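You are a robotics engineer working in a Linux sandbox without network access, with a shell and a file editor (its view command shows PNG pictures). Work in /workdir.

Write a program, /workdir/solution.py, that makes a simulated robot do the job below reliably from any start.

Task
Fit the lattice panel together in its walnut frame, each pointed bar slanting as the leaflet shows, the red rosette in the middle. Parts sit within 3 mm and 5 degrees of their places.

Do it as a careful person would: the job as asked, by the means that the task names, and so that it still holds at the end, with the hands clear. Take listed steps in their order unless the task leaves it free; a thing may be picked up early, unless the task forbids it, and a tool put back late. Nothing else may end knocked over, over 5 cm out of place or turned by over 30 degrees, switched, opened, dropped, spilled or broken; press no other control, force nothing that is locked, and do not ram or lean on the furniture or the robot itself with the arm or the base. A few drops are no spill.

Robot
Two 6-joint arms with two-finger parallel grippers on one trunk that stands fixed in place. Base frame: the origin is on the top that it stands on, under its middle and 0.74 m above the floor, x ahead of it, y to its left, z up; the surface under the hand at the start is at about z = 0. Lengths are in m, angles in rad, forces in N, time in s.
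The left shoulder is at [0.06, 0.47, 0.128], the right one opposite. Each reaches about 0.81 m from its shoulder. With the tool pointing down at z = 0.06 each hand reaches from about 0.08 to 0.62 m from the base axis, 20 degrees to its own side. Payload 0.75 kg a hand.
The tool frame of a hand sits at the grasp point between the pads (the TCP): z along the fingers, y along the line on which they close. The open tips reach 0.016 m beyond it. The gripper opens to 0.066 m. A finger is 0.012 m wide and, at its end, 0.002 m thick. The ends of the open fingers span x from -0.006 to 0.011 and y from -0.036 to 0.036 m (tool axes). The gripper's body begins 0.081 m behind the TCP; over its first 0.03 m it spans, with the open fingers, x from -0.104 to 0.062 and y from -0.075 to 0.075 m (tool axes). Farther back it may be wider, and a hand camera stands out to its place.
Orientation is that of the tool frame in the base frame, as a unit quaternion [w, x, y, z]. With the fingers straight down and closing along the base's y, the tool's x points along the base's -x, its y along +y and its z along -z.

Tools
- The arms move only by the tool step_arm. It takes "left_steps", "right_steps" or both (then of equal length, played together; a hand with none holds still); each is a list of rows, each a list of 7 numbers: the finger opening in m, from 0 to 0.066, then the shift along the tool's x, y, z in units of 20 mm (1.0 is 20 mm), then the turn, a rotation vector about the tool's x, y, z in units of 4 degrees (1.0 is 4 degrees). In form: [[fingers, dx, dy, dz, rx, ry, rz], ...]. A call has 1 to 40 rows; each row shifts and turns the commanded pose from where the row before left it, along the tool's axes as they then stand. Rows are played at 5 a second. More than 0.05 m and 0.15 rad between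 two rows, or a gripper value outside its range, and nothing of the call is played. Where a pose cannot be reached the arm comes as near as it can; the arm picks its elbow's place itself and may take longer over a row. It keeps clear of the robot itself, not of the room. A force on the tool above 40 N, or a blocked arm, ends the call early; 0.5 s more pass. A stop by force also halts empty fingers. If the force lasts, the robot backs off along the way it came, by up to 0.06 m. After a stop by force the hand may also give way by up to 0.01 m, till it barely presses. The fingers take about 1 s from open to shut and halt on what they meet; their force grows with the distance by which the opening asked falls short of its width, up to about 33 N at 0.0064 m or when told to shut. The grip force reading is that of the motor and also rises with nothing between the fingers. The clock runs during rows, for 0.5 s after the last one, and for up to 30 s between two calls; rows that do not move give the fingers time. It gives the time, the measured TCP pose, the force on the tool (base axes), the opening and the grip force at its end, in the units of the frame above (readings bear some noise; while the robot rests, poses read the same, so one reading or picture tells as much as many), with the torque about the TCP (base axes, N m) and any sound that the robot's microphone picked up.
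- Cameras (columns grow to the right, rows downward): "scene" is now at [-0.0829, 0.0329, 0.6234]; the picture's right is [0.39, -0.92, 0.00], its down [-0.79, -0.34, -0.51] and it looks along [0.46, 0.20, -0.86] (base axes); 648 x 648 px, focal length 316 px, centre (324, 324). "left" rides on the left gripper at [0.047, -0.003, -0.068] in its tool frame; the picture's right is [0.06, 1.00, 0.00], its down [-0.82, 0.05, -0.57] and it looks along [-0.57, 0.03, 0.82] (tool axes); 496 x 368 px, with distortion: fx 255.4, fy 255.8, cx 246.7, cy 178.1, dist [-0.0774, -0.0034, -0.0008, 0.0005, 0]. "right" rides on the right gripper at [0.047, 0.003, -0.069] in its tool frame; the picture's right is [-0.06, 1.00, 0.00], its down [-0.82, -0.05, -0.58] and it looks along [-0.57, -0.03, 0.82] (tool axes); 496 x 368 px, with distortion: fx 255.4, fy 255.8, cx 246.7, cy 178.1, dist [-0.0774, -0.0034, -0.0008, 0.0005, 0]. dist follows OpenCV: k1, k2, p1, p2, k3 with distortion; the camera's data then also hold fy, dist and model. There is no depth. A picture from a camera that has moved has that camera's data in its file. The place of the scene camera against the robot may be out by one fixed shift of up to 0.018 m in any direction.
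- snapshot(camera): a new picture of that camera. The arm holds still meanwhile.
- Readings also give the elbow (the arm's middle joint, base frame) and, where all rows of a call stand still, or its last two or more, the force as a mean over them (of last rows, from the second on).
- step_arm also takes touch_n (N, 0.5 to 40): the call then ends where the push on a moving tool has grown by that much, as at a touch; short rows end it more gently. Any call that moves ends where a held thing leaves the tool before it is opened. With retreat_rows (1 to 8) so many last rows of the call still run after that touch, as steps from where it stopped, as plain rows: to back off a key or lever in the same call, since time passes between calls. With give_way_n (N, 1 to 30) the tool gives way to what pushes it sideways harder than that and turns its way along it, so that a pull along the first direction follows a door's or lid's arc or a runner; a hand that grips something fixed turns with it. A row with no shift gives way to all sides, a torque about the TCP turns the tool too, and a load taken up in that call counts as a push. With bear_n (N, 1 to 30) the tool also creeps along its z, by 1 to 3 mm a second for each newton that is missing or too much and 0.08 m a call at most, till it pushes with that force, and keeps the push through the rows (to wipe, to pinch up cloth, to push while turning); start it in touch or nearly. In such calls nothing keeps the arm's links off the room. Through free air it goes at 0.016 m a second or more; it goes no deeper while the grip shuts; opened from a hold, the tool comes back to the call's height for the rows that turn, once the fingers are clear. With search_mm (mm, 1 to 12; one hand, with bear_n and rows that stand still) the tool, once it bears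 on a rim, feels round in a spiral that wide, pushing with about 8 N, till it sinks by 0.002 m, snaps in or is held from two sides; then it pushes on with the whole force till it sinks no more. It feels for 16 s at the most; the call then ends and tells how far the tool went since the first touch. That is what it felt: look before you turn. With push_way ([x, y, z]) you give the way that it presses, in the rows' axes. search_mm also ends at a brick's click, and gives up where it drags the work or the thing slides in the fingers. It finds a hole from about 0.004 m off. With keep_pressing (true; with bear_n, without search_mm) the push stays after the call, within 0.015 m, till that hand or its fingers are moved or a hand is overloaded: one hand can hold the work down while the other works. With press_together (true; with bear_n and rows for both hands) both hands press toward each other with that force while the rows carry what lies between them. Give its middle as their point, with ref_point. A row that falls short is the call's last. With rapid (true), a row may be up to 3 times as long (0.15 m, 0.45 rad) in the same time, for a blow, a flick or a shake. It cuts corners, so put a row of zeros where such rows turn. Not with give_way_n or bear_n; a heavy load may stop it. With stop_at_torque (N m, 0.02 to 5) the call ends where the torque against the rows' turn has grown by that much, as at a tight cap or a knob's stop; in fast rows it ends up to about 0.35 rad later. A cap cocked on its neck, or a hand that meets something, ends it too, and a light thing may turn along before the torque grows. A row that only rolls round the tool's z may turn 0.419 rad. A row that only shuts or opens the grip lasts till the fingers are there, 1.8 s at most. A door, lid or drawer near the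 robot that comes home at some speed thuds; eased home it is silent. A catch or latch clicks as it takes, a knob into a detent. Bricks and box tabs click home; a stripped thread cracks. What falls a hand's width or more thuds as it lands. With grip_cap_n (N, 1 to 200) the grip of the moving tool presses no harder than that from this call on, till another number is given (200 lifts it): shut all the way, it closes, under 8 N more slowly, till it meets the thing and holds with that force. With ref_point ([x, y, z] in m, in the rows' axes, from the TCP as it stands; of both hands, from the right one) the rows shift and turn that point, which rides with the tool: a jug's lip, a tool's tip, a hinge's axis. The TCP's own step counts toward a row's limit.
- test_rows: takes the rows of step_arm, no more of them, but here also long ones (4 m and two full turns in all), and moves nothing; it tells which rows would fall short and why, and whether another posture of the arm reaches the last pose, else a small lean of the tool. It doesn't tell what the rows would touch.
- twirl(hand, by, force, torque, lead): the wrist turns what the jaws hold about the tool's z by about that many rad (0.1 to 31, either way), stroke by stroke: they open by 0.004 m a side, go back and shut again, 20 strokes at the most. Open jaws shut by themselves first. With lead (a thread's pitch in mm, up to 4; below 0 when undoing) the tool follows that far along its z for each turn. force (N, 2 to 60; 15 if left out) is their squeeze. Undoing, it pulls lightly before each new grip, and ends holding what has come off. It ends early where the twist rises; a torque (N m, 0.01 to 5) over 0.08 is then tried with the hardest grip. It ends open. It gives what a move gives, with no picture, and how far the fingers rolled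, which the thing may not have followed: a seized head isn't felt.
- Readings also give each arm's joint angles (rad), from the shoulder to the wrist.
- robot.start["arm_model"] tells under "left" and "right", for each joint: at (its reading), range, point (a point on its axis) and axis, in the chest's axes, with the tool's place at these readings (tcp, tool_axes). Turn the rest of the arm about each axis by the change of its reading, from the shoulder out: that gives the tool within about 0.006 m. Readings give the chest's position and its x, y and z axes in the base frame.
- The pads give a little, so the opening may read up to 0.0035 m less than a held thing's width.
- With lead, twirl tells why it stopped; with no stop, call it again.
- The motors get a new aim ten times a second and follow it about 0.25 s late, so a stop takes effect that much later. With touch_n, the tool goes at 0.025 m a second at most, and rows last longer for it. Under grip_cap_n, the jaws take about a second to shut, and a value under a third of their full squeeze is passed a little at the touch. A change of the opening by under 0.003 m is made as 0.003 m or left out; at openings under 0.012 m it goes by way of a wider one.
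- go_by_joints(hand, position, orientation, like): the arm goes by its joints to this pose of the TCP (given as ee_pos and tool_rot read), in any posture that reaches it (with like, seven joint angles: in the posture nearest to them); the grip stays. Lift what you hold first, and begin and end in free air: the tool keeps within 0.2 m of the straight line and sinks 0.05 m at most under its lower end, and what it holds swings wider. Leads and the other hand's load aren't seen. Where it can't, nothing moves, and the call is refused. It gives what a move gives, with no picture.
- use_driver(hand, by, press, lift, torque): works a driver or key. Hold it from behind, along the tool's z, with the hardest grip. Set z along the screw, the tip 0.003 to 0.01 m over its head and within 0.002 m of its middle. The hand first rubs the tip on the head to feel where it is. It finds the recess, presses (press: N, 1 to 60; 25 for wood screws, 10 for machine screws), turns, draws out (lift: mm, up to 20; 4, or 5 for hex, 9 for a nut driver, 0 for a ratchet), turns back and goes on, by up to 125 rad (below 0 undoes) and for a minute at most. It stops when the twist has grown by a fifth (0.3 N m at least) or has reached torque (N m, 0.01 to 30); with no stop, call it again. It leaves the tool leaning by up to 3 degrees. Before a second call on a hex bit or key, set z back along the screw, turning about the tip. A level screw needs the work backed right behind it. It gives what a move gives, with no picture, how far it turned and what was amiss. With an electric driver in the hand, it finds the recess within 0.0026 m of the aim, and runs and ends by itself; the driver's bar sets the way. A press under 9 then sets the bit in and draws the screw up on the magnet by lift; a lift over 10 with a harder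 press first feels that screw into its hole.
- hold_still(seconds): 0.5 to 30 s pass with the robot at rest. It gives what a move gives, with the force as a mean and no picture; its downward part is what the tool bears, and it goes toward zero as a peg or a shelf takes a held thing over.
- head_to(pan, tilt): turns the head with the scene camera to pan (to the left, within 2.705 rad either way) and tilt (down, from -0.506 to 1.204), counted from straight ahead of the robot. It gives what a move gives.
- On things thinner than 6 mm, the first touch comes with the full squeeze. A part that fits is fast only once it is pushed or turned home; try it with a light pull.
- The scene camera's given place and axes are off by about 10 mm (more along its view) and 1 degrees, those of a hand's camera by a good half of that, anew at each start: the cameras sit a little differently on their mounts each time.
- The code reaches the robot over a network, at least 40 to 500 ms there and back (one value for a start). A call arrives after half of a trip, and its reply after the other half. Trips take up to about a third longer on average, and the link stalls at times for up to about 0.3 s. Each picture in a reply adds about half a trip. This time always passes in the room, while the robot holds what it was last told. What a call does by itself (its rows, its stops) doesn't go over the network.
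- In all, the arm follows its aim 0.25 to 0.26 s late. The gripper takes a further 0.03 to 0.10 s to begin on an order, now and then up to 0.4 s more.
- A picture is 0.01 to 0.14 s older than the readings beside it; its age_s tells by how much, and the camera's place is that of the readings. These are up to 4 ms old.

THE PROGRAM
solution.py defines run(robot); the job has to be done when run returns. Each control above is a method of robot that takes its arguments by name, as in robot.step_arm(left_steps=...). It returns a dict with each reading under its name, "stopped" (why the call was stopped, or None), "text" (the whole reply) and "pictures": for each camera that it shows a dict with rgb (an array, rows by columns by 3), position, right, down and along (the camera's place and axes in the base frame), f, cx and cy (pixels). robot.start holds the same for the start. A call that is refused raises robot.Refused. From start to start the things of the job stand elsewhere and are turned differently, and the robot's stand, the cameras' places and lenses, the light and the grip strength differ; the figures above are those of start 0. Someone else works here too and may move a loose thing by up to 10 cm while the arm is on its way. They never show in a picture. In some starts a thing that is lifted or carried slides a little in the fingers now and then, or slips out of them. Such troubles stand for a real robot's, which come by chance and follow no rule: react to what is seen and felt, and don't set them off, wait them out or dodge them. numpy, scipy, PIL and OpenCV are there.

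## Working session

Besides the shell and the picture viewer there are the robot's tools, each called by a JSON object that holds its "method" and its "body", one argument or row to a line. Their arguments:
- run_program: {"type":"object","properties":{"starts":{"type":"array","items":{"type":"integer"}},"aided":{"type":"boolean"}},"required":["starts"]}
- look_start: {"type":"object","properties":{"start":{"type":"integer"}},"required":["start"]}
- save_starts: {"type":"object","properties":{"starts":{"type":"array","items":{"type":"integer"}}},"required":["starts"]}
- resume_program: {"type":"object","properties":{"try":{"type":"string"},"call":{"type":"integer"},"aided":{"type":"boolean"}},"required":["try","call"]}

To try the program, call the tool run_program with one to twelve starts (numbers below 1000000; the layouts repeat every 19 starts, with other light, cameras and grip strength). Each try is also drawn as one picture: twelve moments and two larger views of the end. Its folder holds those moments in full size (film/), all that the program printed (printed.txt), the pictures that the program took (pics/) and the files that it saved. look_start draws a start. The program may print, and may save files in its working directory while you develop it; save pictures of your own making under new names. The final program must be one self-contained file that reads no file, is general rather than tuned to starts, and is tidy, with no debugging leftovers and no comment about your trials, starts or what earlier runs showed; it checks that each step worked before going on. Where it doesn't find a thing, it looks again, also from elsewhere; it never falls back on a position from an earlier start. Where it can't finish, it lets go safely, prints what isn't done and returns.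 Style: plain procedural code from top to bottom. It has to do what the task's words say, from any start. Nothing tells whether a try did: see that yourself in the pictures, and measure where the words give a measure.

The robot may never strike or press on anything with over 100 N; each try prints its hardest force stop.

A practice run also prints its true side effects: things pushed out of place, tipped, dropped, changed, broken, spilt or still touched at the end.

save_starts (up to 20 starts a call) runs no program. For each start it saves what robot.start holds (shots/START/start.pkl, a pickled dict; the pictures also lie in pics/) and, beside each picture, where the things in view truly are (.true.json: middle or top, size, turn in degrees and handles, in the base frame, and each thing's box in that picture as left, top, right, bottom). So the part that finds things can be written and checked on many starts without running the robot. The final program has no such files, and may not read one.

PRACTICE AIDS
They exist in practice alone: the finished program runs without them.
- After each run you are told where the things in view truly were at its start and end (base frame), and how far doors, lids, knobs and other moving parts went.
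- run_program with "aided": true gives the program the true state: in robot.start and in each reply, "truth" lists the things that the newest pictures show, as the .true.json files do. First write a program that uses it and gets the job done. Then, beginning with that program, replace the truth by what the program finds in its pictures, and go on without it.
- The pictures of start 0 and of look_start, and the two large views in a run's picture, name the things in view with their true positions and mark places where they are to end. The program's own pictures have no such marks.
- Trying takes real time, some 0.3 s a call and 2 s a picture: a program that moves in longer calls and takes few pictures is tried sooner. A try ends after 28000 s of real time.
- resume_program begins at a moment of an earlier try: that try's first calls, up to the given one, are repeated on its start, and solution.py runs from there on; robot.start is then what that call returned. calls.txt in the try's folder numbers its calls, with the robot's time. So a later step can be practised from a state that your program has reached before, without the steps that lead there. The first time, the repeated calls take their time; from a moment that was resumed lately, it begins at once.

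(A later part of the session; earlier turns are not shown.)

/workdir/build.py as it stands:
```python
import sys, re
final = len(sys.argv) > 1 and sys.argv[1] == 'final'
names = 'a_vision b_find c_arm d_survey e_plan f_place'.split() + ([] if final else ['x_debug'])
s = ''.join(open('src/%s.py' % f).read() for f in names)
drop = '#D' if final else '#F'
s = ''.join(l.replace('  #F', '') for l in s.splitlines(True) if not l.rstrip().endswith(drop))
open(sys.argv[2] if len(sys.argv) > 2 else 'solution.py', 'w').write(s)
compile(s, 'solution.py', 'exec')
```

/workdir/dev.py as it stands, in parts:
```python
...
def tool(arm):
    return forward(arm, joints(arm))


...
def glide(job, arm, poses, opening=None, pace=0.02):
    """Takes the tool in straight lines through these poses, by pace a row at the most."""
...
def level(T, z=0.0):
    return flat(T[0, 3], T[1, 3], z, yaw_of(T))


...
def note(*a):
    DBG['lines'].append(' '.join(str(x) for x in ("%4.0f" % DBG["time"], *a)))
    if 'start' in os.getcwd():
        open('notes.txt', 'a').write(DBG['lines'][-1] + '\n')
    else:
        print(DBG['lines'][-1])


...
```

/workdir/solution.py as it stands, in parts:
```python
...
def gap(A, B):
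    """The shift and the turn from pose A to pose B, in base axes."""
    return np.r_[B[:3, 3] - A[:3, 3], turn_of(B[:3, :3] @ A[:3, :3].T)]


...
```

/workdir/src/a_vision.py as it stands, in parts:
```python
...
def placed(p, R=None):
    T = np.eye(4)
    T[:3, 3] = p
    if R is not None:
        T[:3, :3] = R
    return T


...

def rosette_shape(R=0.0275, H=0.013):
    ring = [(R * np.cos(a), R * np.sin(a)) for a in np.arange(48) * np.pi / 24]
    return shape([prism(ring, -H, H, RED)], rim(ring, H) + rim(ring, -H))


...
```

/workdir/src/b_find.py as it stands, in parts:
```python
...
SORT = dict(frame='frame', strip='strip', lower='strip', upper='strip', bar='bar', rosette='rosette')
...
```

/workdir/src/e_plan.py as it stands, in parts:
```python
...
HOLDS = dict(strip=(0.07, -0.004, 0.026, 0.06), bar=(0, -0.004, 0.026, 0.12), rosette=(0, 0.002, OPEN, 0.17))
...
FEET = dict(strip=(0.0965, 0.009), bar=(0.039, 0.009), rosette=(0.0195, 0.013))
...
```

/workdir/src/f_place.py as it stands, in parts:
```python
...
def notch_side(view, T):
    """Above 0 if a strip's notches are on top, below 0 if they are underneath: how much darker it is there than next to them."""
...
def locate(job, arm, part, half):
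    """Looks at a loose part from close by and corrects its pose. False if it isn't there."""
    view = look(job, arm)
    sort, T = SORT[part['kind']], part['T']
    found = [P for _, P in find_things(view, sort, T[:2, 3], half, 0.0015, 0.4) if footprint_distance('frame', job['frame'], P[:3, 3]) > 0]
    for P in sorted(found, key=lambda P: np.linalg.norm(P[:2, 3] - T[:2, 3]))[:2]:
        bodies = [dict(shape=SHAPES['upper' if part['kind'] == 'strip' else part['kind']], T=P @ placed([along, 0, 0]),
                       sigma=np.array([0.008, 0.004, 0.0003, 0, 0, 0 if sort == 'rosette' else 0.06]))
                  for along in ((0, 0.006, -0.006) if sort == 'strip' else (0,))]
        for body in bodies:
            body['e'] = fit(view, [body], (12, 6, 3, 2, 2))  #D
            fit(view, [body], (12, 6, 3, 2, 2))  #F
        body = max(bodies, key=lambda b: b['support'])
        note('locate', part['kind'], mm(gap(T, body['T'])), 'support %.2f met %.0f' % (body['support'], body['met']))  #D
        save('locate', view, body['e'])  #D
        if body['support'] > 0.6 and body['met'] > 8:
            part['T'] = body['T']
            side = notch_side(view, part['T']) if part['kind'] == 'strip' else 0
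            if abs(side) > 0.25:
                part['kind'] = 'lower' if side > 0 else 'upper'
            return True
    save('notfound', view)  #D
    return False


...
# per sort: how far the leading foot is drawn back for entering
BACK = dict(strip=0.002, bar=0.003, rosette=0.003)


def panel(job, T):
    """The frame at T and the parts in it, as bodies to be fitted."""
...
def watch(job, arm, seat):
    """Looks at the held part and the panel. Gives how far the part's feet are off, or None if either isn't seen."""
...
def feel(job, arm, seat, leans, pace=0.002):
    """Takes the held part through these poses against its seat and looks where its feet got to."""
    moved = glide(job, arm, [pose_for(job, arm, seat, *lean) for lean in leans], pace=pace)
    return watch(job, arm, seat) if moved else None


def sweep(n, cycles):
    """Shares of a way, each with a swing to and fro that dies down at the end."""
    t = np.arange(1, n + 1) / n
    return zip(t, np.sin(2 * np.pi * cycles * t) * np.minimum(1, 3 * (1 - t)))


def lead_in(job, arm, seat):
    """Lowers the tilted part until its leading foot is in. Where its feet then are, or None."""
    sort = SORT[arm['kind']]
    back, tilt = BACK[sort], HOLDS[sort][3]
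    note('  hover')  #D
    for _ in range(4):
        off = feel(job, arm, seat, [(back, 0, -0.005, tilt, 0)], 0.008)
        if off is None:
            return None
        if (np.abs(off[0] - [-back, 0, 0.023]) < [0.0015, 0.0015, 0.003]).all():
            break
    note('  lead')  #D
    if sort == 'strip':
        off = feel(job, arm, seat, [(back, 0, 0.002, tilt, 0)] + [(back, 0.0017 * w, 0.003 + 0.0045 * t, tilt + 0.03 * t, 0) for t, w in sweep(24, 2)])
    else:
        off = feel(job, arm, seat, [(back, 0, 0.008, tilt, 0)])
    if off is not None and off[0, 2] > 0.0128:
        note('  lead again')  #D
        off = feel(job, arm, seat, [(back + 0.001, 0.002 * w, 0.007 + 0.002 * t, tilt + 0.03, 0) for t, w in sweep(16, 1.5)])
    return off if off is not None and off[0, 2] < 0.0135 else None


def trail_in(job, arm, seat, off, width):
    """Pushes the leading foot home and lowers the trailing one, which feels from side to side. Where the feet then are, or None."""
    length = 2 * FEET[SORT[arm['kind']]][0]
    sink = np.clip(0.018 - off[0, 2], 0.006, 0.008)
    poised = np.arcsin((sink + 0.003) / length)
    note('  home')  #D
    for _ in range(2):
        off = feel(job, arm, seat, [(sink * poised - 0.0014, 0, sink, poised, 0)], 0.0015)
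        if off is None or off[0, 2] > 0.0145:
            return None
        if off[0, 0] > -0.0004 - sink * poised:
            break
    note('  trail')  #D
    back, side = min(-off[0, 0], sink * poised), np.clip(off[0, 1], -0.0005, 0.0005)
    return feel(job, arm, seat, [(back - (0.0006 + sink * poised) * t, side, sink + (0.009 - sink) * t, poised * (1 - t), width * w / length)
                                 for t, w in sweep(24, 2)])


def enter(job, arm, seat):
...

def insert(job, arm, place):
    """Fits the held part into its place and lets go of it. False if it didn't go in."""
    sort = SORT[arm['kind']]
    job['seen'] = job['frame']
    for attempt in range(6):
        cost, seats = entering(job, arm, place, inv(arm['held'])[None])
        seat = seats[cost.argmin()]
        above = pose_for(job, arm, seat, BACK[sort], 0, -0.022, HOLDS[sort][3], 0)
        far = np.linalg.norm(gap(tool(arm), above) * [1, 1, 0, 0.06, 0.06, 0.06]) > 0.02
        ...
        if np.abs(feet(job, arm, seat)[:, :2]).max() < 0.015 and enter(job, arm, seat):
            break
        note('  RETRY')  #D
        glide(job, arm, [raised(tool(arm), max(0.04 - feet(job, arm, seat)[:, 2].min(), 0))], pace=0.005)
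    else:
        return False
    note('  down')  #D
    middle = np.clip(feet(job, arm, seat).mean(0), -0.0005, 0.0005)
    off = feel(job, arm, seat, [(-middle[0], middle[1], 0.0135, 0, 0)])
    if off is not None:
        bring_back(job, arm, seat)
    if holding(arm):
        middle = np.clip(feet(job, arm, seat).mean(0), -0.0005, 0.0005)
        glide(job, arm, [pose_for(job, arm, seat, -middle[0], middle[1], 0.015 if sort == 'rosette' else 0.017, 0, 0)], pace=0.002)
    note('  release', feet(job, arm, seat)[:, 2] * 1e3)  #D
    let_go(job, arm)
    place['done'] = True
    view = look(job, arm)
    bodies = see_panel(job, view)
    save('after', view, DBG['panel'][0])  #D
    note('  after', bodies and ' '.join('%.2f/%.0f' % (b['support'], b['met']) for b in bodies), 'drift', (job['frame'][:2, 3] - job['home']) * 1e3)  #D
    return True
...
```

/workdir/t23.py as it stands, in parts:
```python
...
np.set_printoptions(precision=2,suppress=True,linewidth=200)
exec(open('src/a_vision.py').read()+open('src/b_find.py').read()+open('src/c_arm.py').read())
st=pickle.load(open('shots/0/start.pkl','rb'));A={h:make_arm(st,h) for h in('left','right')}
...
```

View /workdir/start0/pics/000_scene.png

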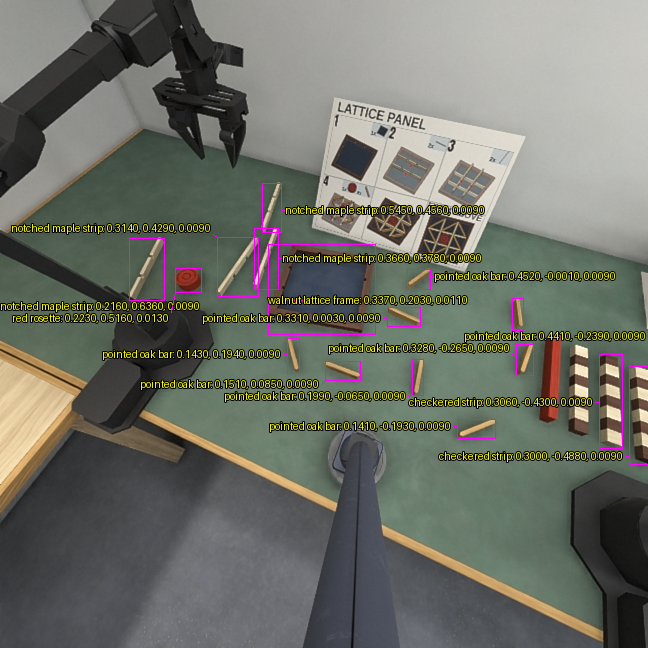

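```bash
cd /workdir; ls runs | tail -30; cat brief.py; sed -n 1,90p runs/014_start100/notes.txt 2>/dev/null || ls runs/014_start100 | head
```

```text
006_start16
006_start3
007_start16
007_start3
008_start16
008_start3
008_start8
009_start3
010_start16
010_start3
011_start16
011_start3
012_start17
012_start18
013_start0
013_start5
014_start100
014_start101
014_start102
014_start103
014_start104
014_start105
014_start106
014_start107
014_start108
014_start109
014_start110
014_start111
015_start100
015_start111
import sys,re
for l in open(sys.argv[1]):
    l=l.rstrip()
    if not l or 'adjust' in l or 'locate' in l or 'notch' in l or 'width' in l and 'held' not in l or 'at grasp' in l: continue
    m=re.match(r'\s*(\d+)\s+feet (\[.*?\]) (\[.*?\]) slid (\[.*?\]) (\S+) (\S+) \S+ frame (\[.*?\]) (\S+ \S+) n (\d+) ?(.*)',l)
    if m:
        f=lambda s:[float(x) for x in s.strip('[]').split()]
        a,b,sl=f(m[2]),f(m[3]),f(m[4])
        t=re.search(r'\[(.*?)\] tilt (\d+)',m[10])
        print('%s  L %.1f %.1f %.1f  T %.1f %.1f  p %.1f s %s n%s %s'%(m[1],*a,b[1],b[2],sl[4],m[6],m[9],'true '+' '.join(t[1].split())+' '+t[2] if t else ''))
    elif 'after' in l: print(l[:12],l[l.index('drift'):])
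    else: print(l[:110])
calls.txt
d001_locate.jpg
d002_locate.jpg
d003_held.jpg
d004_watch.jpg
d005_watch.jpg
d006_watch.jpg
d007_watch.jpg
d008_watch.jpg
d009_watch.jpg
```

```bash
cd /workdir; ls runs/014_start100 | grep -v jpg; python3 brief.py runs/014_start100/printed.txt | head -230
```

```text
calls.txt
film
film.png
log.pkl
pics
printed.txt
solution.py
  70 shifts [array([ 0. , -0.1,  0.1, -0.1,  0. , -0. ]), array([-0.1, -0.2,  0.1,  0.1, -0. ,  0. ]), array([
  70 slants 6 [ 5.1  6.1 -4.5 -5.5 -0.5 -5.6 -4.3  5.7  4.2] ['strip', 'strip', 'strip', 'strip', 'bar', 'bar'
  70 move lower [305.5 213.5] -> [32.  0.] left pitch 0 cost 0.5 direct 0.5
  88 held slid [ 0.5 -0.6 -0.4  0.2  0.3  0.1] 0.95 0.95 57 width 6.9
93  L -0.8 -0.4 39.3  T -1.3 50.9  p 0.1 s 0.96 n4 true 0.1 -0.4 44.7 3
  93   hover
95  L -1.3 -0.7 23.7  T -0.9 35.5  p -0.0 s 0.98 n5 true 0.1 -0.4 29.7 3
  95   lead
101  L -0.2 -0.0 9.3  T -0.3 24.9  p -0.2 s 0.99 n6 true 1.1 -0.2 16.7 5
 101   home
103  L 0.1 0.4 9.5  T 0.8 20.4  p -0.0 s 0.99 n7 true 0.9 0.8 14.7 3
 103   trail
109  L 0.3 -0.0 9.1  T 0.5 9.9  p 0.1 s 0.99 n8 true 0.9 0.8 9.7 0
 109   down
111  L 0.5 -0.3 3.8  T 0.2 3.5  p -0.0 s 0.99 n9 true 1.1 -0.2 3.7 0
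 113   release [0.4 0.1]
 117   after drift [-0.1  1.4]
 117 move lower [398.5 354.5] -> [-32.   0.] left pitch 0 cost 0.0 direct 0.0
 121 move lower [362.5 306.5] -> [-32.   0.] left pitch 0 cost 0.0 direct 0.0
 123 move lower [314.5 255.5] -> [-32.   0.] left pitch 0 cost 0.0 direct 0.0
 134 held slid [-0.7 -0.7 -0.6  0.3  0.2  0.2] 0.95 0.95 57 width 6.9
140  L 0.5 -0.5 38.7  T -2.0 48.6  p -0.1 s 1.00 n16 true 1.2 -1.4 43.7 3
 140   hover
142  L -2.1 -0.8 22.0  T -0.4 33.2  p -0.0 s 0.97 n17 true -0.9 -0.8 27.7 3
 142   lead
148  L -0.9 -0.4 9.3  T 1.4 25.8  p -0.0 s 0.99 n18 true 0.9 0.5 17.7 5
 148   home
150  L 0.2 -0.3 9.4  T -0.4 19.6  p -0.0 s 0.99 n19 true 1.1 -0.4 14.7 3
 150   trail
156  L 0.6 -0.5 8.2  T -0.3 8.2  p 0.0 s 0.99 n20 true 0.9 0.5 7.7 1
 156   down
158  L 0.1 -0.4 4.0  T 0.0 3.9  p -0.0 s 0.99 n21 true -0.1 0.4 3.7 1
 159   release [ 0.3 -0.2]
 163   after drift [1.2 1.1]
 163 move upper [393.3 354.2] -> [ 0. 32.] left pitch 0 cost 0.0 direct 0.0
 175 held slid [-1.  -0.5  0.2  0.3  0.3  0.1] 0.97 0.97 30 width 6.9
183  L 0.1 2.0 40.1  T -0.9 50.1  p 0.0 s 0.87 n26 true 0.9 0.5 44.7 177
 183   hover
185  L -2.7 0.1 22.5  T 0.5 34.9  p -0.0 s 0.87 n27 true -2. 0.1 28.7 177
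 185   lead
192  L -1.4 -0.3 10.4  T 0.7 27.4  p 0.3 s 0.88 n28 true -0.1 0.4 18.7 175
 192   home
194  L 0.1 0.3 5.8  T 2.1 16.0  p -0.3 s 0.95 n29 true 0.9 0.5 10.7 177
 194   trail
201  L 0.4 0.2 5.1  T 1.2 7.6  p 0.6 s 0.97 n30 true 0.9 0.5 6.7 179
 201   down
202  L 0.4 0.3 4.4  T 0.6 7.1  p 0.6 s 0.98 n31 true 0.9 0.5 5.7 179
 204   release [1.8 2.1]
 208   after drift [1.6 1. ]
 208 move upper [357.6 305.5] -> [  0. -32.] left pitch 0 cost 0.0 direct 0.0
 222 held slid [-1.5 -0.6  0.9  0.3  0.5  0.1] 0.97 0.97 30 width 6.9
230  L -1.4 2.9 35.0  T 1.0 45.3  p 0.0 s 0.89 n36 true -0.2 1.6 40.7 177
 230   hover
232  L -2.6 -1.2 22.8  T -0.7 34.6  p -0.1 s 0.95 n37 true -1.9 -0.7 28.7 177
 232   lead
239  L -0.0 -0.1 13.7  T 0.3 31.3  p -0.0 s 0.94 n38 true 1.1 -0.2 22.7 175
 239   lead again
244  L -1.4 0.6 10.5  T 0.7 28.4  p 0.0 s 0.98 n39 true -0.1 0.6 19.7 175
 244   home
246  L -0.4 0.4 5.7  T 1.2 18.4  p -0.0 s 0.98 n40 true 0.9 0.8 12.7 177
 246   trail
253  L 0.0 0.4 3.6  T 1.0 6.9  p 0.6 s 0.98 n41 true 1.1 -0.2 5.7 179
 253   down
254  L -0.1 0.4 -0.1  T 0.8 2.9  p 0.5 s 0.98 n42 true 1.1 -0.2 0.7 180
 256   release [-1.2  0.7]
 260   after drift [2.5 1.9]
 260 move rosette [314.5 450.5] -> [0. 0.] left pitch 0 cost 0.0 direct 0.0
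 272 held slid [ 0.6 -0.6  0.6 -0.1  0.8 -0. ] 0.90 0.90 89 width 53.5
277  L 2.9 -0.3 37.9  T -0.3 43.5  p -0.0 s 0.84 n47 true 5.8 -0.5 42.7 7
 277   hover
279  L -2.2 -1.3 23.4  T -1.6 29.8  p -0.0 s 0.85 n48 true 1.6 -1.2 28.7 9
 279   lead
282  L -1.7 -0.2 8.5  T -0.5 14.9  p 0.1 s 0.75 n49 true 2.2 -0.4 13.7 9
 282   home
286  L -2.5 -0.1 5.7  T 0.1 17.2  p 1.1 s 0.77 n50 true 3.6 -0.1 12.7 15
 286   trail
295  L -0.2 -1.4 7.8  T -1.3 7.7  p -0.2 s 0.81 n51 true 0.2 -1.4 9.7 2
 295   down
297  L -0.4 -0.8 1.3  T -0.7 2.2  p 1.5 s 0.77 n52 true 0.2 -1.4 3.7 2
 298   release [1.8 1.8]
 302   after drift [3.4 2.2]
 302 move bar [410. 129.] -> [64. 64.] left pitch 0 cost 0.0 direct 0.0
 312 held slid [-1.5 -0.5  1.2 -0.1  0.2  0.3] 0.89 0.89 27 width 6.9
317  L -3.5 -3.3 39.7  T -3.7 49.0  p 0.1 s 0.95 n57 true -1.6 -3.5 44.7 7
 317   hover
318  L -3.0 0.1 21.8  T -0.0 31.4  p 0.2 s 0.98 n58 true -1.4 0.1 26.7 7
 318   lead
321  L -2.0 1.1 8.8  T 1.5 18.1  p 0.1 s 0.96 n59 true -0.3 1.7 13.7 7
 321   home
323  L -0.2 -0.3 10.2  T -0.1 21.3  p -0.1 s 0.96 n60 true 2.2 -0.1 15.7 8
 323   trail
329  L -0.1 0.4 8.7  T 0.4 9.2  p 0.1 s 0.97 n61 true -0. 0.3 8.7 0
 329   down
331  L -0.7 0.3 5.2  T 0.4 5.3  p 0.1 s 0.94 n62 true -0.8 0.9 5.7 0
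 333   release [0.7 0.8]
 337   after drift [1.7 2.7]
 337 move bar [ 218. -348.] -> [ 64. -64.] right pitch 0 cost 0.5 direct 0.5
 350 held slid [ 0.2  0.6 -1.2  0.9 -0.2  0. ] 0.95 0.95 36 width 6.9
355  L -0.3 5.1 38.5  T 4.7 46.0  p -0.3 s 0.94 n67 true 1.4 4.9 41.7 6
 355   hover
356  L -7.6 -1.5 26.0  T -1.4 35.8  p -0.2 s 0.90 n68 true -5.6 -1.2 30.7 8
358  L -4.8 -1.4 22.4  T -1.2 31.9  p 0.0 s 0.87 n69 true -2.8 -0.7 26.7 8
359  L -3.3 -0.6 22.6  T -0.5 31.6  p -0.1 s 0.93 n70 true -2.2 0.1 26.7 7
 359   lead
362  L -3.8 -1.3 8.6  T -1.4 18.7  p 0.2 s 0.94 n71 true -2. -1.3 13.7 8
 362   home
364  L -1.1 -0.3 7.3  T -0.3 18.1  p 0.0 s 0.88 n72 true 1.4 -0.1 12.7 8
 364   trail
370  L 0.2 -0.5 8.1  T -0.8 8.4  p -0.1 s 0.89 n73 true 0. -0.3 7.7 1
 370   down
372  L -0.2 -1.0 4.4  T -1.0 4.0  p -0.1 s 0.93 n74 true 0. -0.3 3.7 1
 374   release [0.1 0.3]
 378   after drift [2.2 3.2]
 378 move bar [ 416. -195.] -> [  0. -64.] right pitch 0 cost 0.6 direct 0.6
 387 held slid [ 0.5  0.7 -1.5  0.6 -0.4 -0.3] 0.92 0.92 34 width 6.9
391  L -2.0 0.9 39.2  T 0.4 48.8  p 0.1 s 0.93 n79 true -0.4 1.2 43.7 8
 391   hover
393  L -3.2 0.1 22.7  T 0.0 32.1  p -0.1 s 0.94 n80 true -2.3 0.2 26.7 8
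 393   lead
396  L -3.0 -0.6 10.3  T -0.8 19.4  p -0.1 s 0.95 n81 true -1.5 -0.4 13.7 7
 396   home
398  L -0.6 0.7 10.1  T 0.9 20.9  p 0.0 s 0.92 n82 true 0.5 0.6 14.7 9
 398   trail
404  L 0.7 0.2 9.0  T 0.4 9.5  p 0.1 s 0.89 n83 true 0.5 0.6 8.7 1
 404   down
406  L 0.7 -0.4 2.9  T -0.1 3.7  p 0.2 s 0.90 n84 true 0.5 0.6 3.7 1
 407   release [ 0.2 -0.1]
 412   after drift [2.  3.6]
 412 move bar [ 197. -171.] -> [64.  0.] right pitch 12 cost 0.8 direct 0.8
 421 held slid [ 0.9  0.5 -0.   0.2  0.5  0.1] 0.95 0.95 35 width 6.9
425  L -4.9 -3.0 36.6  T -3.6 46.0  p 0.2 s 0.91 n89 true -2.5 -3.4 41.7 7
 425   hover
427  L -5.4 -0.2 24.5  T -0.2 33.6  p -0.1 s 0.90 n90 true -3.7 -0. 29.7 7
429  L -3.4 -1.3 18.9  T -1.1 27.5  p -0.2 s 0.93 n91 true -2.1 -1.2 23.7 6
430  L -4.2 -1.5 21.5  T -1.3 30.5  p -0.1 s 0.94 n92 true -2.1 -1.2 25.7 7
432  L -4.5 -0.7 22.9  T -0.3 32.1  p -0.1 s 0.94 n93 true -2.9 -0.6 27.7 7
 432   lead
434  L -4.4 -0.3 11.9  T -0.0 21.1  p 0.1 s 0.94 n94 true -3.7 -0. 15.7 7
 434   home
436  L -0.8 -1.1 12.6  T -1.1 21.7  p 0.1 s 0.89 n95 true 0.7 -0.8 16.7 7
 436   trail
442  L 0.3 0.1 10.2  T 0.6 9.6  p -0.5 s 0.88 n96 true -0.9 0.4 8.7 0
 442   down
444  L 0.1 -0.7 5.4  T -0.2 5.4  p 0.0 s 0.85 n97 true -0.9 0.4 4.7 1
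 446   release [1.  0.9]
 450   after drift [2.  4.2]
 450 move bar [ 323. -234.] -> [-64.   0.] right pitch 23 cost 1.6 direct 1.6
 461 held slid [ 0.9  0.2 -0.6  0.1  1.   0.6] 0.86 0.86 32 width 6.9
465  L -0.4 -5.2 34.2  T -5.2 39.4  p -1.4 s 0.85 n102 true 0.2 -4.8 35.7 4
 465   hover
467  L -4.0 4.5 27.3  T 4.3 35.6  p -0.6 s 0.86 n103 true -3.3 3.9 29.7 7
468  L -5.6 1.5 24.8  T 1.8 34.0  p -0.2 s 0.88 n104 true -5.1 1.5 27.7 8
470  L -4.2 -0.6 21.6  T -0.5 30.6  p -0.0 s 0.85 n105 true -4.1 -0.5 24.7 8
 470   lead
472  L -4.1 -0.9 11.7  T -0.6 21.0  p -0.0 s 0.84 n106 true -4.1 -0.5 14.7 8
 472   home
474  L -0.9 -2.0 11.5  T -2.3 20.6  p -0.2 s 0.88 n107 true -0.2 -2. 14.7 8
 474   trail
480  L -2.1 2.3 15.1  T 2.6 17.7  p 1.1 s 0.90 n108 true -1.7 2.7 15.7 4
 480   RETRY
483  L -2.6 1.9 39.3  T 2.1 42.0  p 0.2 s 0.90 n109 true -3.1 2.5 39.7 3
 483   hover
484  L -4.6 -0.7 24.9  T -1.0 34.6  p 0.1 s 0.87 n110 true -4.1 -0.5 28.7 9
486  L -2.9 -0.6 22.6  T -0.9 31.9  p 0.0 s 0.90 n111 true -1.9 -0.9 25.7 8
 486   lead
488  L -3.3 0.4 8.6  T 1.4 19.3  p 0.9 s 0.88 n112 true -2.9 1.1 13.7 8
 488   home
490  L -2.3 -2.4 8.3  T -2.4 19.5  p 0.1 s 0.88 n113 true -1. -1.5 13.7 9
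492  L -1.4 -1.4 8.7  T -1.8 19.8  p 0.0 s 0.89 n114 true 0.4 -1.2 13.7 8
 492   trail
498  L 1.3 0.2 10.8  T 0.4 10.7  p 0.2 s 0.89 n115 true 0.7 1. 10.7 0
 498   down
500  L 1.0 -0.3 5.8  T 0.6 6.0  p 0.1 s 0.85 n116 true 0.1 0.2 5.7 0
 502   release [2.6 2.8]
 506   after drift [1.6 5.6]
 506 move bar [ 512. -267.] -> [-64. -64.] right pitch 23 cost 1.6 direct 1.6
 518 held slid [ 0.3  0.2 -3.2  0.3 -0.4  0.8] 0.92 0.92 35 width 6.9
524  L -3.5 0.8 37.6  T 0.9 44.3  p -0.8 s 0.88 n121 true -3. 1.3 39.7 6
 524   hover
526  L -4.5 0.2 26.7  T 0.6 35.9  p -0.1 s 0.90 n122 true -3.6 0.4 30.7 8
527  L -4.7 -1.2 24.5  T -0.9 33.9  p 0.0 s 0.89 n123 true -3.4 -1. 28.7 8
528  L -4.6 -1.4 24.3  T -1.1 33.6  p -0.0 s 0.87 n124 true -3.4 -1. 27.7 8
530  L -5.0 -1.6 23.0  T -1.9 32.3  p -0.1 s 0.88 n125 true -3.4 -1. 26.7 8
 530   lead
533  L -4.2 -0.9 9.1  T -1.3 19.1  p 0.6 s 0.86 n126 true -3.4 -1. 13.7 8
 533   home
535  L -1.7 -0.9 10.6  T -0.9 21.8  p 0.0 s 0.85 n127 true -0.6 -0.5 15.7 9
536  L -0.2 -0.8 9.5  T -1.5 20.2  p 0.0 s 0.84 n128 true 0.8 -0.3 13.7 8
 536   trail
542  L 0.6 -0.6 7.6  T -0.6 7.4  p 0.0 s 0.84 n129 true -0. 0.3 6.7 1
 542   down
544  L 0.2 -0.3 3.3  T -0.0 3.7  p 0.1 s 0.83 n130 true -0. 0.3 2.7 1
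 544   back [0.3 6.1]
546  L 0.3 -0.8 4.8  T -0.2 5.5  p 0.0 s 0.88 n131 true -1.4 -1.1 4.7 1
 548   release [0.2 0.2]
 553   after drift [-0.3  3.1]
 553 move bar [461.   3.] -> [ 0. 64.] left pitch 0 cost 3.9 direct 3.9
 571 held slid [-0.5 -0.3 -1.6  0.2  0.   0.6] 0.89 0.89 26 width 6.9
579  L -0.8 2.0 42.3  T 1.8 52.1  p 0.7 s 0.89 n136 true 0.3 1.8 46.7 8
 579   hover
581  L -1.0 1.0 22.8  T 0.5 32.3  p 0.1 s 0.87 n137 true 0.4 0.4 26.7 7
582  L -1.6 -0.0 22.7  T 0.4 32.0  p 0.1 s 0.86 n138 true -0.2 -0.4 26.7 7
 582   lead
585  L -2.3 -1.2 9.9  T -1.3 19.1  p -0.2 s 0.93 n139 true -1.4 -2. 13.7 7
 585   home
587  L -1.6 -1.4 13.0  T -0.9 23.5  p -0.4 s 0.89 n140 true 0. -1.8 17.7 8
589  L -1.3 -0.7 10.7  T -0.3 21.3  p -0.3 s 0.91 n141 true 0.6 -1. 15.7 9
 589   trail
595  L 0.6 0.3 7.8  T 0.2 7.4  p -0.5 s 0.96 n142 true -0.1 -0.2 6.7 1
 595   down
596  L 0.3 -0.1 3.4  T -0.1 3.4  p 0.1 s 0.92 n143 true -0.1 -0.2 2.7 1
 598   release [0.8 0.8]
 602   after drift [1.7 0.4]
 602 move bar [ 377. -102.] -> [-64.  64.] left pitch 33 cost 4.0 direct 4.0
 613 held slid [ 0.3 -0.4  0.9  0.  -0.3  0.1] 0.91 0.91 36 width 6.9
618  L 3.6 -3.6 40.8  T -4.4 49.4  p 0.1 s 0.79 n148 true 4.3 -4.6 44.7 6
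 618   hover
620  L -1.0 -0.3 23.9  T -0.6 32.6  p -0.2 s 0.80 n149 true -0.6 -1.1 27.7 7
622  L -2.6 1.4 22.6  T 1.3 31.9  p -0.1 s 0.77 n150 true -1.6 0.9 26.7 7
 622   lead
624  L -2.1 -0.4 9.8  T -0.6 19.2  p 0.1 s 0.77 n151 true -1.4 -0.5 14.7 7
 624   home
626  L -0.9 -0.3 10.1  T -0.6 21.1  p 0.0 s 0.76 n152 true -0.6 -1.1 15.7 8
 626   trail
633  L 0.2 -0.7 11.8  T -0.9 11.3  p -0.4 s 0.81 n153 true -0.6 -1.1 10.7 1
 633   down
635  L 0.6 -0.1 4.1  T -0.2 3.7  p 0.0 s 0.77 n154 true 0. -0.3 3.7 1
 636   release [1.4 1.1]
 640   after drift [-1.4 -1.6]
 640 done [1, 1, 1, 1, 1, 1, 1, 1, 1, 1, 1, 1, 1]
```

```bash
cd /workdir; python3 - <<'EOF'
import re
p='src/a_vision.py'; s=open(p).read()
s=s.replace("def rosette_shape(R=0.0275, H=0.013):","def rosette_shape(R=0.0269, H=0.013):")
open(p,'w').write(s)

p='src/f_place.py'; s=open(p).read()
s=s.replace("sigma=np.array([0.008, 0.004, 0.0003, 0, 0, 0 if sort == 'rosette' else 0.06]))","sigma=np.array([0.008, 0.004, 0.003, 0.012, 0.012, 0 if sort == 'rosette' else 0.06]))")
s=s.replace("            part['T'] = body['T']\n            side = notch_side(view, part['T']) if part['kind'] == 'strip' else 0",
            "            part['T'] = level(body['T'], body['T'][2, 3])\n            side = notch_side(view, body['T']) if part['kind'] == 'strip' else 0")
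a=s.index("def lead_in(job, arm, seat):"); b=s.index("def insert(job, arm, place):")
s=s[:a]+'''def lead_in(job, arm, seat):
    """Lowers the tilted part until its leading foot is in. Where its feet then are, or None."""
    sort = SORT[arm['kind']]
    back, tilt = BACK[sort], HOLDS[sort][3]
    note('  hover')  #D
    for _ in range(4):
        off = feel(job, arm, seat, [(back, 0, -0.006, tilt, 0)], 0.008)
        if off is None:
            return None
        if (np.abs(off[0] - [-back, 0, 0.024]) < [0.0015, 0.0015, 0.0035]).all():
            break
    note('  lead')  #D
    if sort == 'strip':
        off = feel(job, arm, seat, [(back, 0, 0.002, tilt, 0)] + [(back, 0.0017 * w, 0.003 + 0.006 * t, tilt + 0.03 * t, 0) for t, w in sweep(24, 2)])
    else:
        off = feel(job, arm, seat, [(back, 0, 0.009, tilt, 0)])
    if off is not None and off[0, 2] > 0.0128:
        note('  lead again')  #D
        off = feel(job, arm, seat, [(back + 0.001, 0.0022 * w, 0.008 + 0.003 * t, tilt + 0.03, 0) for t, w in sweep(20, 2)])
    return off if off is not None and off[0, 2] < 0.0135 else None


def trail_in(job, arm, seat, off, width, push):
    """Pushes the leading foot home and lowers the trailing one, which feels from side to side. Where the feet then are, or None."""
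    sort = SORT[arm['kind']]
    length, tilt = 2 * FEET[sort][0], LAST_TILT[sort]
    sink = np.clip(0.018 - off[0, 2], 0.007, 0.009)
    poised = np.arcsin((sink + 0.003) / length)
    note('  home')  #D
    for extra in (0, 0.0015):
        off = feel(job, arm, seat, [(sink * poised - 0.0022 - extra, 0, sink, poised, 0)], 0.0015)
        if off is None or off[0, 2] > 0.0145:
            return None
        if off[0, 0] > -0.0004 - sink * poised:
            break
    note('  trail')  #D
    side = np.clip(off[0, 1], -0.0005, 0.0005)
    leans = []
    for t, w in sweep(30, 2.5):
        lowered = min(1.4 * t, 1)
        deep, steep = sink + (0.012 - sink) * t, poised + (tilt - poised) * lowered
        leans.append((deep * steep - push, side, deep, steep, width * w / length))
    return feel(job, arm, seat, leans + [(0.016 * tilt - push / 2, side, 0.016, tilt, 0)])


def enter(job, arm, seat):
    """One go at putting the held part in, its leading foot first. True if both feet are in."""
    off = lead_in(job, arm, seat)
    for width, push in ((0.0017, 0.002), (0.0025, 0.003), (0.0032, 0.004)):
        if off is None or off[0, 2] > 0.0145:
            return False
        off = trail_in(job, arm, seat, off, width, push)
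        if off is not None and off[:, 2].max() < 0.013:
            return True
    return False


def bring_back(job, arm, seat):
    """The frame creeps as parts are pushed home; draws it back by the part that is now in it."""
    drift = job['frame'][:2, 3] - job['home']
    if np.linalg.norm(drift) > 0.015:
        note('  back', drift * 1e3)  #D
        before = tool(arm)
        glide(job, arm, [placed([*(-drift * 0.012 / np.linalg.norm(drift)), 0]) @ before], pace=0.002)
        job['seen'] = placed([*gap(before, tool(arm))[:2], 0]) @ job['seen']
        watch(job, arm, seat)


'''+s[b:]
s=s.replace("""BACK = dict(strip=0.002, bar=0.003, rosette=0.003)
""","""BACK = dict(strip=0.002, bar=0.003, rosette=0.003)
# per sort: the tilt that keeps the leading foot in while the trailing one still feels for its place
LAST_TILT = dict(strip=0.035, bar=0.08, rosette=0.06)
""")
s=s.replace("off = feel(job, arm, seat, [(-middle[0], middle[1], 0.0135, 0, 0)])","off = feel(job, arm, seat, [(-middle[0], middle[1], 0.0145, 0, 0)])")
s=s.replace("0.015 if sort == 'rosette' else 0.017, 0, 0)], pace=0.002)","0.0155 if sort == 'rosette' else 0.0195, 0, 0)], pace=0.002)")
open(p,'w').write(s)
EOF
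python3 build.py && grep -n "SEATED" src/f_place.py
```

```text
183:SEATED = np.array([0.0004, 0.0004, 0.0002, 0.01, 0.002, 0.004])
193:        dict(shape=SHAPES[p['kind']], T=T @ p['T'], sigma=SEATED, rides=True, place=p) for p in job['places'] if p['done']]
```

{"method": "run_program", "body": {
  "starts": [102,103,105,107],
  "aided": true
}}

```text
start 102: the program ran to its end; ended at 698 s after 431 calls; force stops 0; side effects: none; picture: runs/016_start102/film.png
truly, at the start (base frame, m): walnut lattice frame middle [0.358, 0.07, 0.011], turned -96.0 degrees; notched maple strip middle [0.364, 0.214, 0.009], turned 179.0 degrees; notched maple strip middle [0.335, 0.295, 0.009], turned 0.0 degrees; notched maple strip middle [0.35, 0.247, 0.009], turned 0.0 degrees; notched maple strip middle [0.293, 0.361, 0.009], turned 5.0 degrees; pointed oak bar middle [0.284, -0.154, 0.009], turned 4.0 degrees; pointed oak bar middle [0.385, -0.281, 0.009], turned -53.0 degrees; pointed oak bar middle [0.213, -0.282, 0.009], turned -138.0 degrees; pointed oak bar middle [0.151, -0.043, 0.009], turned -163.0 degrees; pointed oak bar middle [0.308, -0.071, 0.009], turned -178.0 degrees; pointed oak bar middle [0.44, -0.125, 0.009], turned 124.0 degrees; pointed oak bar middle [0.425, -0.362, 0.009], turned -34.0 degrees; pointed oak bar middle [0.372, -0.214, 0.009], turned -7.0 degrees; red rosette middle [0.24, 0.427, 0.013], turned 81.0 degrees; leaflet middle [0.6, 0.013, 0.133], turned -93.0 degrees; red caul middle [0.305, -0.415, 0.015], turned -90.0 degrees
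truly, at the end (base frame, m): walnut lattice frame middle [0.353, 0.072, 0.011], turned -96.0 degrees; notched maple strip middle [0.385, 0.069, 0.015], turned 84.0 degrees; notched maple strip middle [0.349, 0.04, 0.015], turned -6.0 degrees; notched maple strip middle [0.321, 0.075, 0.015], turned -96.0 degrees; notched maple strip middle [0.356, 0.104, 0.015], turned -6.0 degrees; pointed oak bar middle [0.295, 0.143, 0.015], turned 40.0 degrees; pointed oak bar middle [0.41, 0.002, 0.015], turned -142.0 degrees; pointed oak bar middle [0.282, 0.015, 0.015], turned -51.0 degrees; pointed oak bar middle [0.416, 0.065, 0.015], turned -50.0 degrees; pointed oak bar middle [0.423, 0.129, 0.015], turned 129.0 degrees; pointed oak bar middle [0.289, 0.079, 0.015], turned -51.0 degrees; pointed oak bar middle [0.359, 0.136, 0.015], turned 39.0 degrees; pointed oak bar middle [0.346, 0.009, 0.015], turned 39.0 degrees; red rosette middle [0.352, 0.073, 0.019], turned -51.0 degrees; checkered strip middle [0.305, -0.472, 0.009], turned -90.0 degrees; red caul middle [0.305, -0.415, 0.015], turned -90.0 degrees
{' trail': 14} cpu 55

start 103: the program ran to its end; ended at 723 s after 447 calls; force stops 0; side effects: none; picture: runs/016_start103/film.png
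truly, at the start (base frame, m): walnut lattice frame middle [0.346, 0.061, 0.011], turned -87.0 degrees; notched maple strip middle [0.307, 0.235, 0.009], turned 16.0 degrees; notched maple strip middle [0.332, 0.303, 0.009], turned 8.0 degrees; notched maple strip middle [0.436, 0.396, 0.009], turned -172.0 degrees; notched maple strip middle [0.33, 0.345, 0.009], turned 0.0 degrees; pointed oak bar middle [0.248, -0.08, 0.009], turned -176.0 degrees; pointed oak bar middle [0.268, -0.244, 0.009], turned -162.0 degrees; pointed oak bar middle [0.128, -0.296, 0.009], turned -16.0 degrees; pointed oak bar middle [0.462, -0.121, 0.009], turned 96.0 degrees; pointed oak bar middle [0.378, -0.326, 0.009], turned 49.0 degrees; pointed oak bar middle [0.121, -0.165, 0.009], turned 170.0 degrees; pointed oak bar middle [0.177, 0.142, 0.009], turned -61.0 degrees; pointed oak bar middle [0.416, -0.224, 0.009], turned 161.0 degrees; red rosette middle [0.374, 0.473, 0.013], turned 112.0 degrees; leaflet middle [0.61, 0.021, 0.133], turned -94.0 degrees; red caul middle [0.305, -0.415, 0.015], turned -90.0 degrees
truly, at the end (base frame, m): 
{'RETRY': 1, ' trail': 17} cpu 53

start 105: the program ran to its end; ended at 607 s after 422 calls; force stops 0; side effects: none; picture: runs/016_start105/film.png
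truly, at the start (base frame, m): walnut lattice frame middle [0.374, 0.041, 0.011], turned -87.0 degrees; notched maple strip middle [0.263, 0.207, 0.009], turned -167.0 degrees; notched maple strip middle [0.298, 0.291, 0.009], turned -1.0 degrees; notched maple strip middle [0.334, 0.257, 0.009], turned -1.0 degrees; notched maple strip middle [0.334, 0.382, 0.009], turned -34.0 degrees; pointed oak bar middle [0.122, -0.113, 0.009], turned 59.0 degrees; pointed oak bar middle [0.29, -0.097, 0.009], turned 2.0 degrees; pointed oak bar middle [0.242, -0.262, 0.009], turned -122.0 degrees; pointed oak bar middle [0.541, -0.258, 0.009], turned 81.0 degrees; pointed oak bar middle [0.159, 0.067, 0.009], turned 128.0 degrees; pointed oak bar middle [0.303, -0.33, 0.009], turned 179.0 degrees; pointed oak bar middle [0.325, -0.179, 0.009], turned -116.0 degrees; pointed oak bar middle [0.395, -0.176, 0.009], turned -117.0 degrees; red rosette middle [0.512, 0.447, 0.013], turned -178.0 degrees; leaflet middle [0.603, 0.06, 0.133], turned -90.0 degrees; red caul middle [0.305, -0.415, 0.015], turned -90.0 degrees
truly, at the end (base frame, m): 
{' trail': 13} cpu 51

start 107: the program ran to its end; ended at 628 s after 411 calls; force stops 0; side effects: none; picture: runs/016_start107/film.png
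truly, at the start (base frame, m): walnut lattice frame middle [0.33, 0.15, 0.011], turned -90.0 degrees; notched maple strip middle [0.383, 0.314, 0.009], turned 5.0 degrees; notched maple strip middle [0.252, 0.391, 0.009], turned -1.0 degrees; notched maple strip middle [0.338, 0.279, 0.009], turned 0.0 degrees; notched maple strip middle [0.283, 0.454, 0.009], turned 4.0 degrees; pointed oak bar middle [0.168, 0.168, 0.009], turned -159.0 degrees; pointed oak bar middle [0.141, 0.082, 0.009], turned -127.0 degrees; pointed oak bar middle [0.19, -0.1, 0.009], turned -88.0 degrees; pointed oak bar middle [0.06, -0.077, 0.009], turned -152.0 degrees; pointed oak bar middle [0.366, -0.151, 0.009], turned 67.0 degrees; pointed oak bar middle [0.47, -0.131, 0.009], turned -34.0 degrees; pointed oak bar middle [0.306, -0.02, 0.009], turned -9.0 degrees; pointed oak bar middle [0.433, -0.009, 0.009], turned -43.0 degrees; red rosette middle [0.503, 0.486, 0.013], turned 129.0 degrees; leaflet middle [0.606, 0.15, 0.133], turned -89.0 degrees; red caul middle [0.305, -0.315, 0.015], turned -90.0 degrees
truly, at the end (base frame, m): walnut lattice frame middle [0.34, 0.155, 0.011], turned -91.0 degrees; notched maple strip middle [0.372, 0.155, 0.015], turned -91.0 degrees; notched maple strip middle [0.34, 0.123, 0.015], turned 179.0 degrees; notched maple strip middle [0.308, 0.156, 0.015], turned -91.0 degrees; notched maple strip middle [0.34, 0.187, 0.015], turned 179.0 degrees; pointed oak bar middle [0.404, 0.154, 0.015], turned -45.0 degrees; pointed oak bar middle [0.405, 0.218, 0.015], turned -45.0 degrees; pointed oak bar middle [0.341, 0.218, 0.015], turned -136.0 degrees; pointed oak bar middle [0.275, 0.091, 0.015], turned 134.0 degrees; pointed oak bar middle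 [0.339, 0.091, 0.015], turned 44.0 degrees; pointed oak bar middle [0.403, 0.091, 0.015], turned 43.0 degrees; pointed oak bar middle [0.276, 0.155, 0.015], turned 135.0 degrees; pointed oak bar middle [0.277, 0.219, 0.015], turned -136.0 degrees; red rosette middle [0.34, 0.155, 0.019], turned 128.0 degrees; checkered strip middle [0.3, -0.488, 0.009], turned -90.0 degrees; checkered strip middle [0.306, -0.43, 0.009], turned 90.0 degrees
{' trail': 13} cpu 51
```

```bash
cd /workdir; for s in 102 103 105 107; do echo == $s; tail -1 runs/016_start$s/notes.txt; grep -c hover runs/016_start$s/notes.txt; grep -E "after" runs/016_start$s/notes.txt | tail -1; done; python3 brief.py runs/016_start103/notes.txt | grep -B14 -A14 RETRY; tail -3 runs/016_start103/calls.txt
```

```text
== 102
 690 done [1, 1, 1, 1, 1, 1, 1, 1, 1, 1, 1, 1, 1]
13
 690   after 0.83/54 0.90/17 0.95/35 0.89/23 0.19/1 0.85/52 0.95/6 0.88/20 0.00/0 0.97/21 0.00/0 0.93/18 0.90/13 0.00/0 drift [-7.1  2.7]
== 103
 716 done [1, 1, 1, 1, 1, 1, 1, 1, 1, 1, 1, 1, 1]
14
 716   after 0.97/74 0.91/14 0.94/24 0.91/18 0.97/32 0.94/51 0.00/0 0.85/2 0.00/0 0.64/1 0.87/7 0.98/12 0.99/27 0.94/17 drift [9.7 6. ]
== 105
 602 done [1, 1, 1, 1, 1, 1, 1, 1, 1, 1, 1, 1, 1]
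13
 602   after 0.98/71 0.91/26 0.93/8 0.96/17 0.87/17 0.87/25 0.88/19 0.98/16 0.99/20 0.00/0 0.87/28 0.00/0 0.00/0 0.00/0 drift [-6.3 -8.6]
== 107
 621 done [1, 1, 1, 1, 1, 1, 1, 1, 1, 1, 1, 1, 1]
13
 621   after 0.90/49 0.92/18 0.86/42 0.88/19 0.95/23 0.93/35 0.00/0 0.00/0 0.87/6 0.96/22 0.97/21 0.00/0 0.96/20 0.94/18 drift [10.7  5.2]
 336   lead
339  L -4.9 -0.7 9.1  T -0.6 19.7  p 0.5 s 0.95 n61 true -4.1 -0.6 13.7 9
 339   home
342  L -0.9 -1.0 9.8  T -1.3 21.8  p 0.2 s 0.93 n62 true 0.2 -0.8 15.7 10
 342   trail
349  L -1.0 0.4 7.4  T -0.1 13.7  p -0.2 s 0.95 n63 true -1.9 -0. 10.7 5
 349   home
352  L -0.9 -0.6 11.5  T -0.5 24.5  p 0.5 s 0.95 n64 true 1.8 -0.8 17.7 10
 352   trail
361  L -1.4 0.1 7.1  T 0.1 13.7  p -0.2 s 0.94 n65 true -1.2 0.6 10.7 5
 361   home
364  L -1.2 0.5 10.0  T 0.4 26.1  p 2.9 s 0.94 n66 true 2.5 -0.1 18.7 10
 364   trail
376  L -1.6 0.4 6.3  T 0.1 14.5  p 0.5 s 0.93 n67 true -1.9 -0. 10.7 4
 376   RETRY
379  L -4.4 -0.2 46.7  T -0.4 56.2  p 0.1 s 0.90 n68 true -4.1 -0.6 52.7 5
 379   hover
381  L -5.3 -1.0 28.9  T -0.9 39.0  p -0.0 s 0.93 n69 true -4.8 -1.3 34.7 6
382  L -4.4 -1.0 26.3  T -1.1 36.2  p -0.0 s 0.93 n70 true -3.4 -1.4 31.7 6
 382   lead
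385  L -3.2 -0.7 8.5  T -0.9 18.1  p -0.0 s 0.95 n71 true -2.7 -0.7 13.7 5
 385   home
387  L -0.3 -0.3 10.0  T -0.6 21.7  p -0.1 s 0.94 n72 true 0.2 -0.8 16.7 7
 387   trail
395  L -1.1 0.3 2.6  T 0.3 8.5  p -0.3 s 0.93 n73 true -0.5 -0.1 6.7 3
 395   down
397  L -0.2 -0.1 2.8  T 0.0 3.0  p -0.1 s 0.93 n74 true -0.5 -0.1 3.7 1
 399   release [-1.1 -1. ]
 402   after drift [-0.7  4.5]
445 715.7 s snapshot
446 717.4 s step_arm
447 722.5 s step_arm
```

View /workdir/runs/016_start103/film.png

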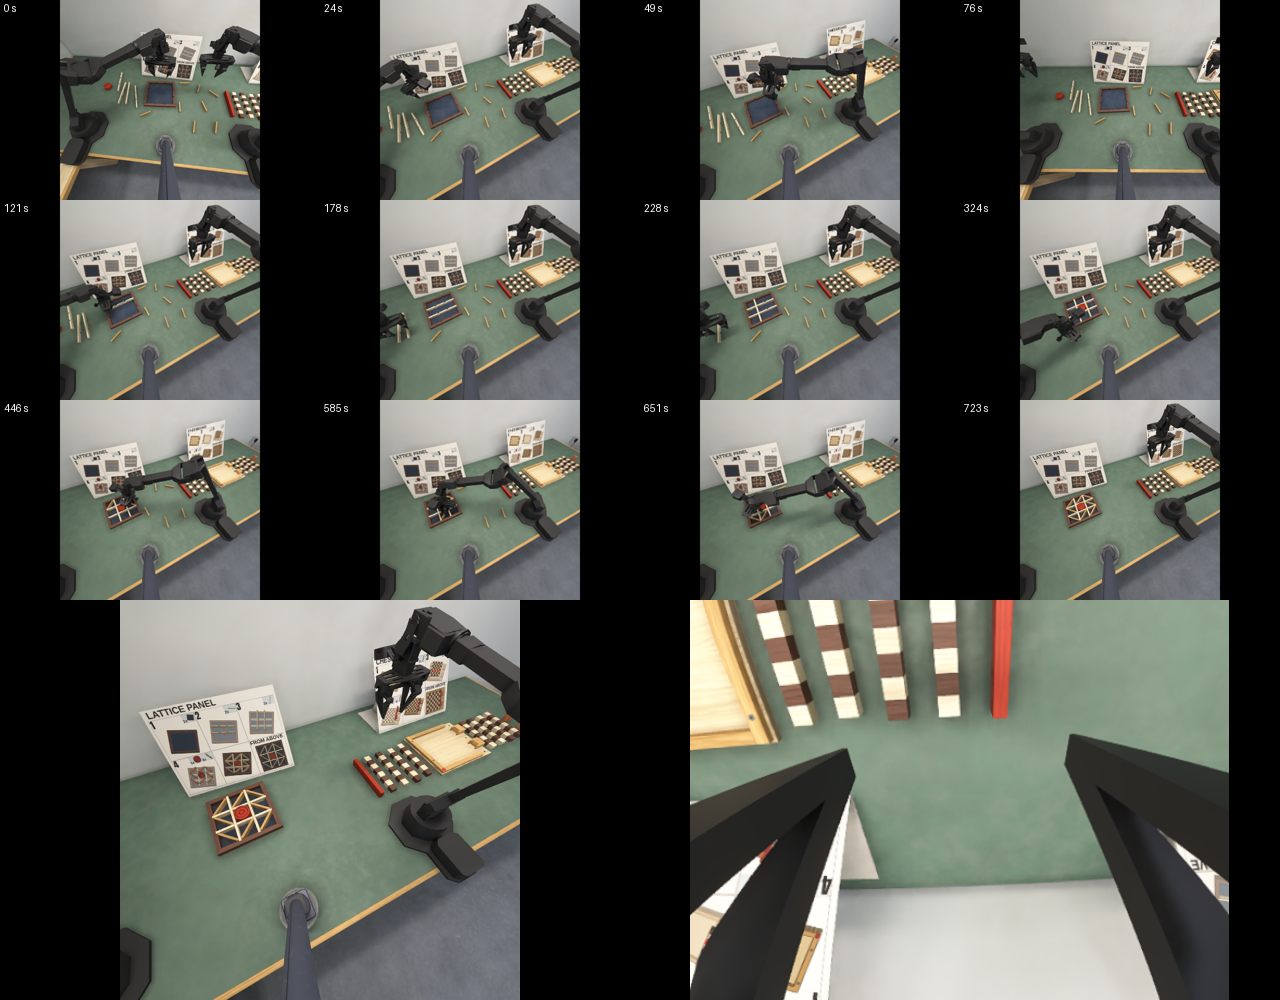

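```bash
cd /workdir; grep -n -B8 -A8 -E "STOP|LOST|NOT HELD" runs/014_start104/printed.txt | cut -c1-220 | head -60; grep -c "" runs/014_start104/calls.txt
```

```text
111- 241 move upper [314.5 213.5] -> [  0. -32.] left pitch 0 cost 0.8 direct inf
112- 245 locate strip [-6.  -2.5 -0.   0.   0.  -1. ] support 0.96 met 49
113- 245 notch 0.00 0.51 [180]
114- 247 locate upper [0.5 0.3 0.  0.  0.  0.1] support 0.90 met 27
115- 249 at grasp [ 0.3 -0.3  0.9 -0.1 -0.1 -0.1] [0.9, -0.5, 2.2]
116- 250 width 6.7
117- 252 held slid [-0.  -1.4  1.9 -0.1  0.8  0.6] 0.74 0.74 23 width 6.7
118- 252 SET DOWN False
119:  t=257 STOP stopped in row 1 (left hand): the held thing left the tool; the commanded pose is now the measured one ['stopped in row 1 (left hand): the held thing left the tool; the commanded pose is now the measured
120: 257 LOST 0.0
121- 267 survey [218.3 -55.7] ['strip', 'bar', 'bar', 'bar', 'bar', 'bar', 'bar', 'bar', 'bar', 'rosette']
122- 267 move upper [383.5  51.5] -> [  0. -32.] right pitch 12 cost 1.3 direct 1.3
123- 276 locate strip [-0.6  0.5 -0.2  0.   0.  -0.1] support 0.96 met 48
124- 276 notch 0.00 0.81 [180]
125- 278 locate upper [-0.5 -0.5  0.1  0.   0.  -0. ] support 0.99 met 31
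126- 281 at grasp [ 0.6  0.9 -0.1 -0.  -0.2  0.1] [-6.0, -8.8, -0.3]
127- 282 width 6.7
128- 283 held slid [-0.4 -1.2 -1.1 -0.3  0.3  0.5] 0.99 0.99 32 width 6.7
527
```

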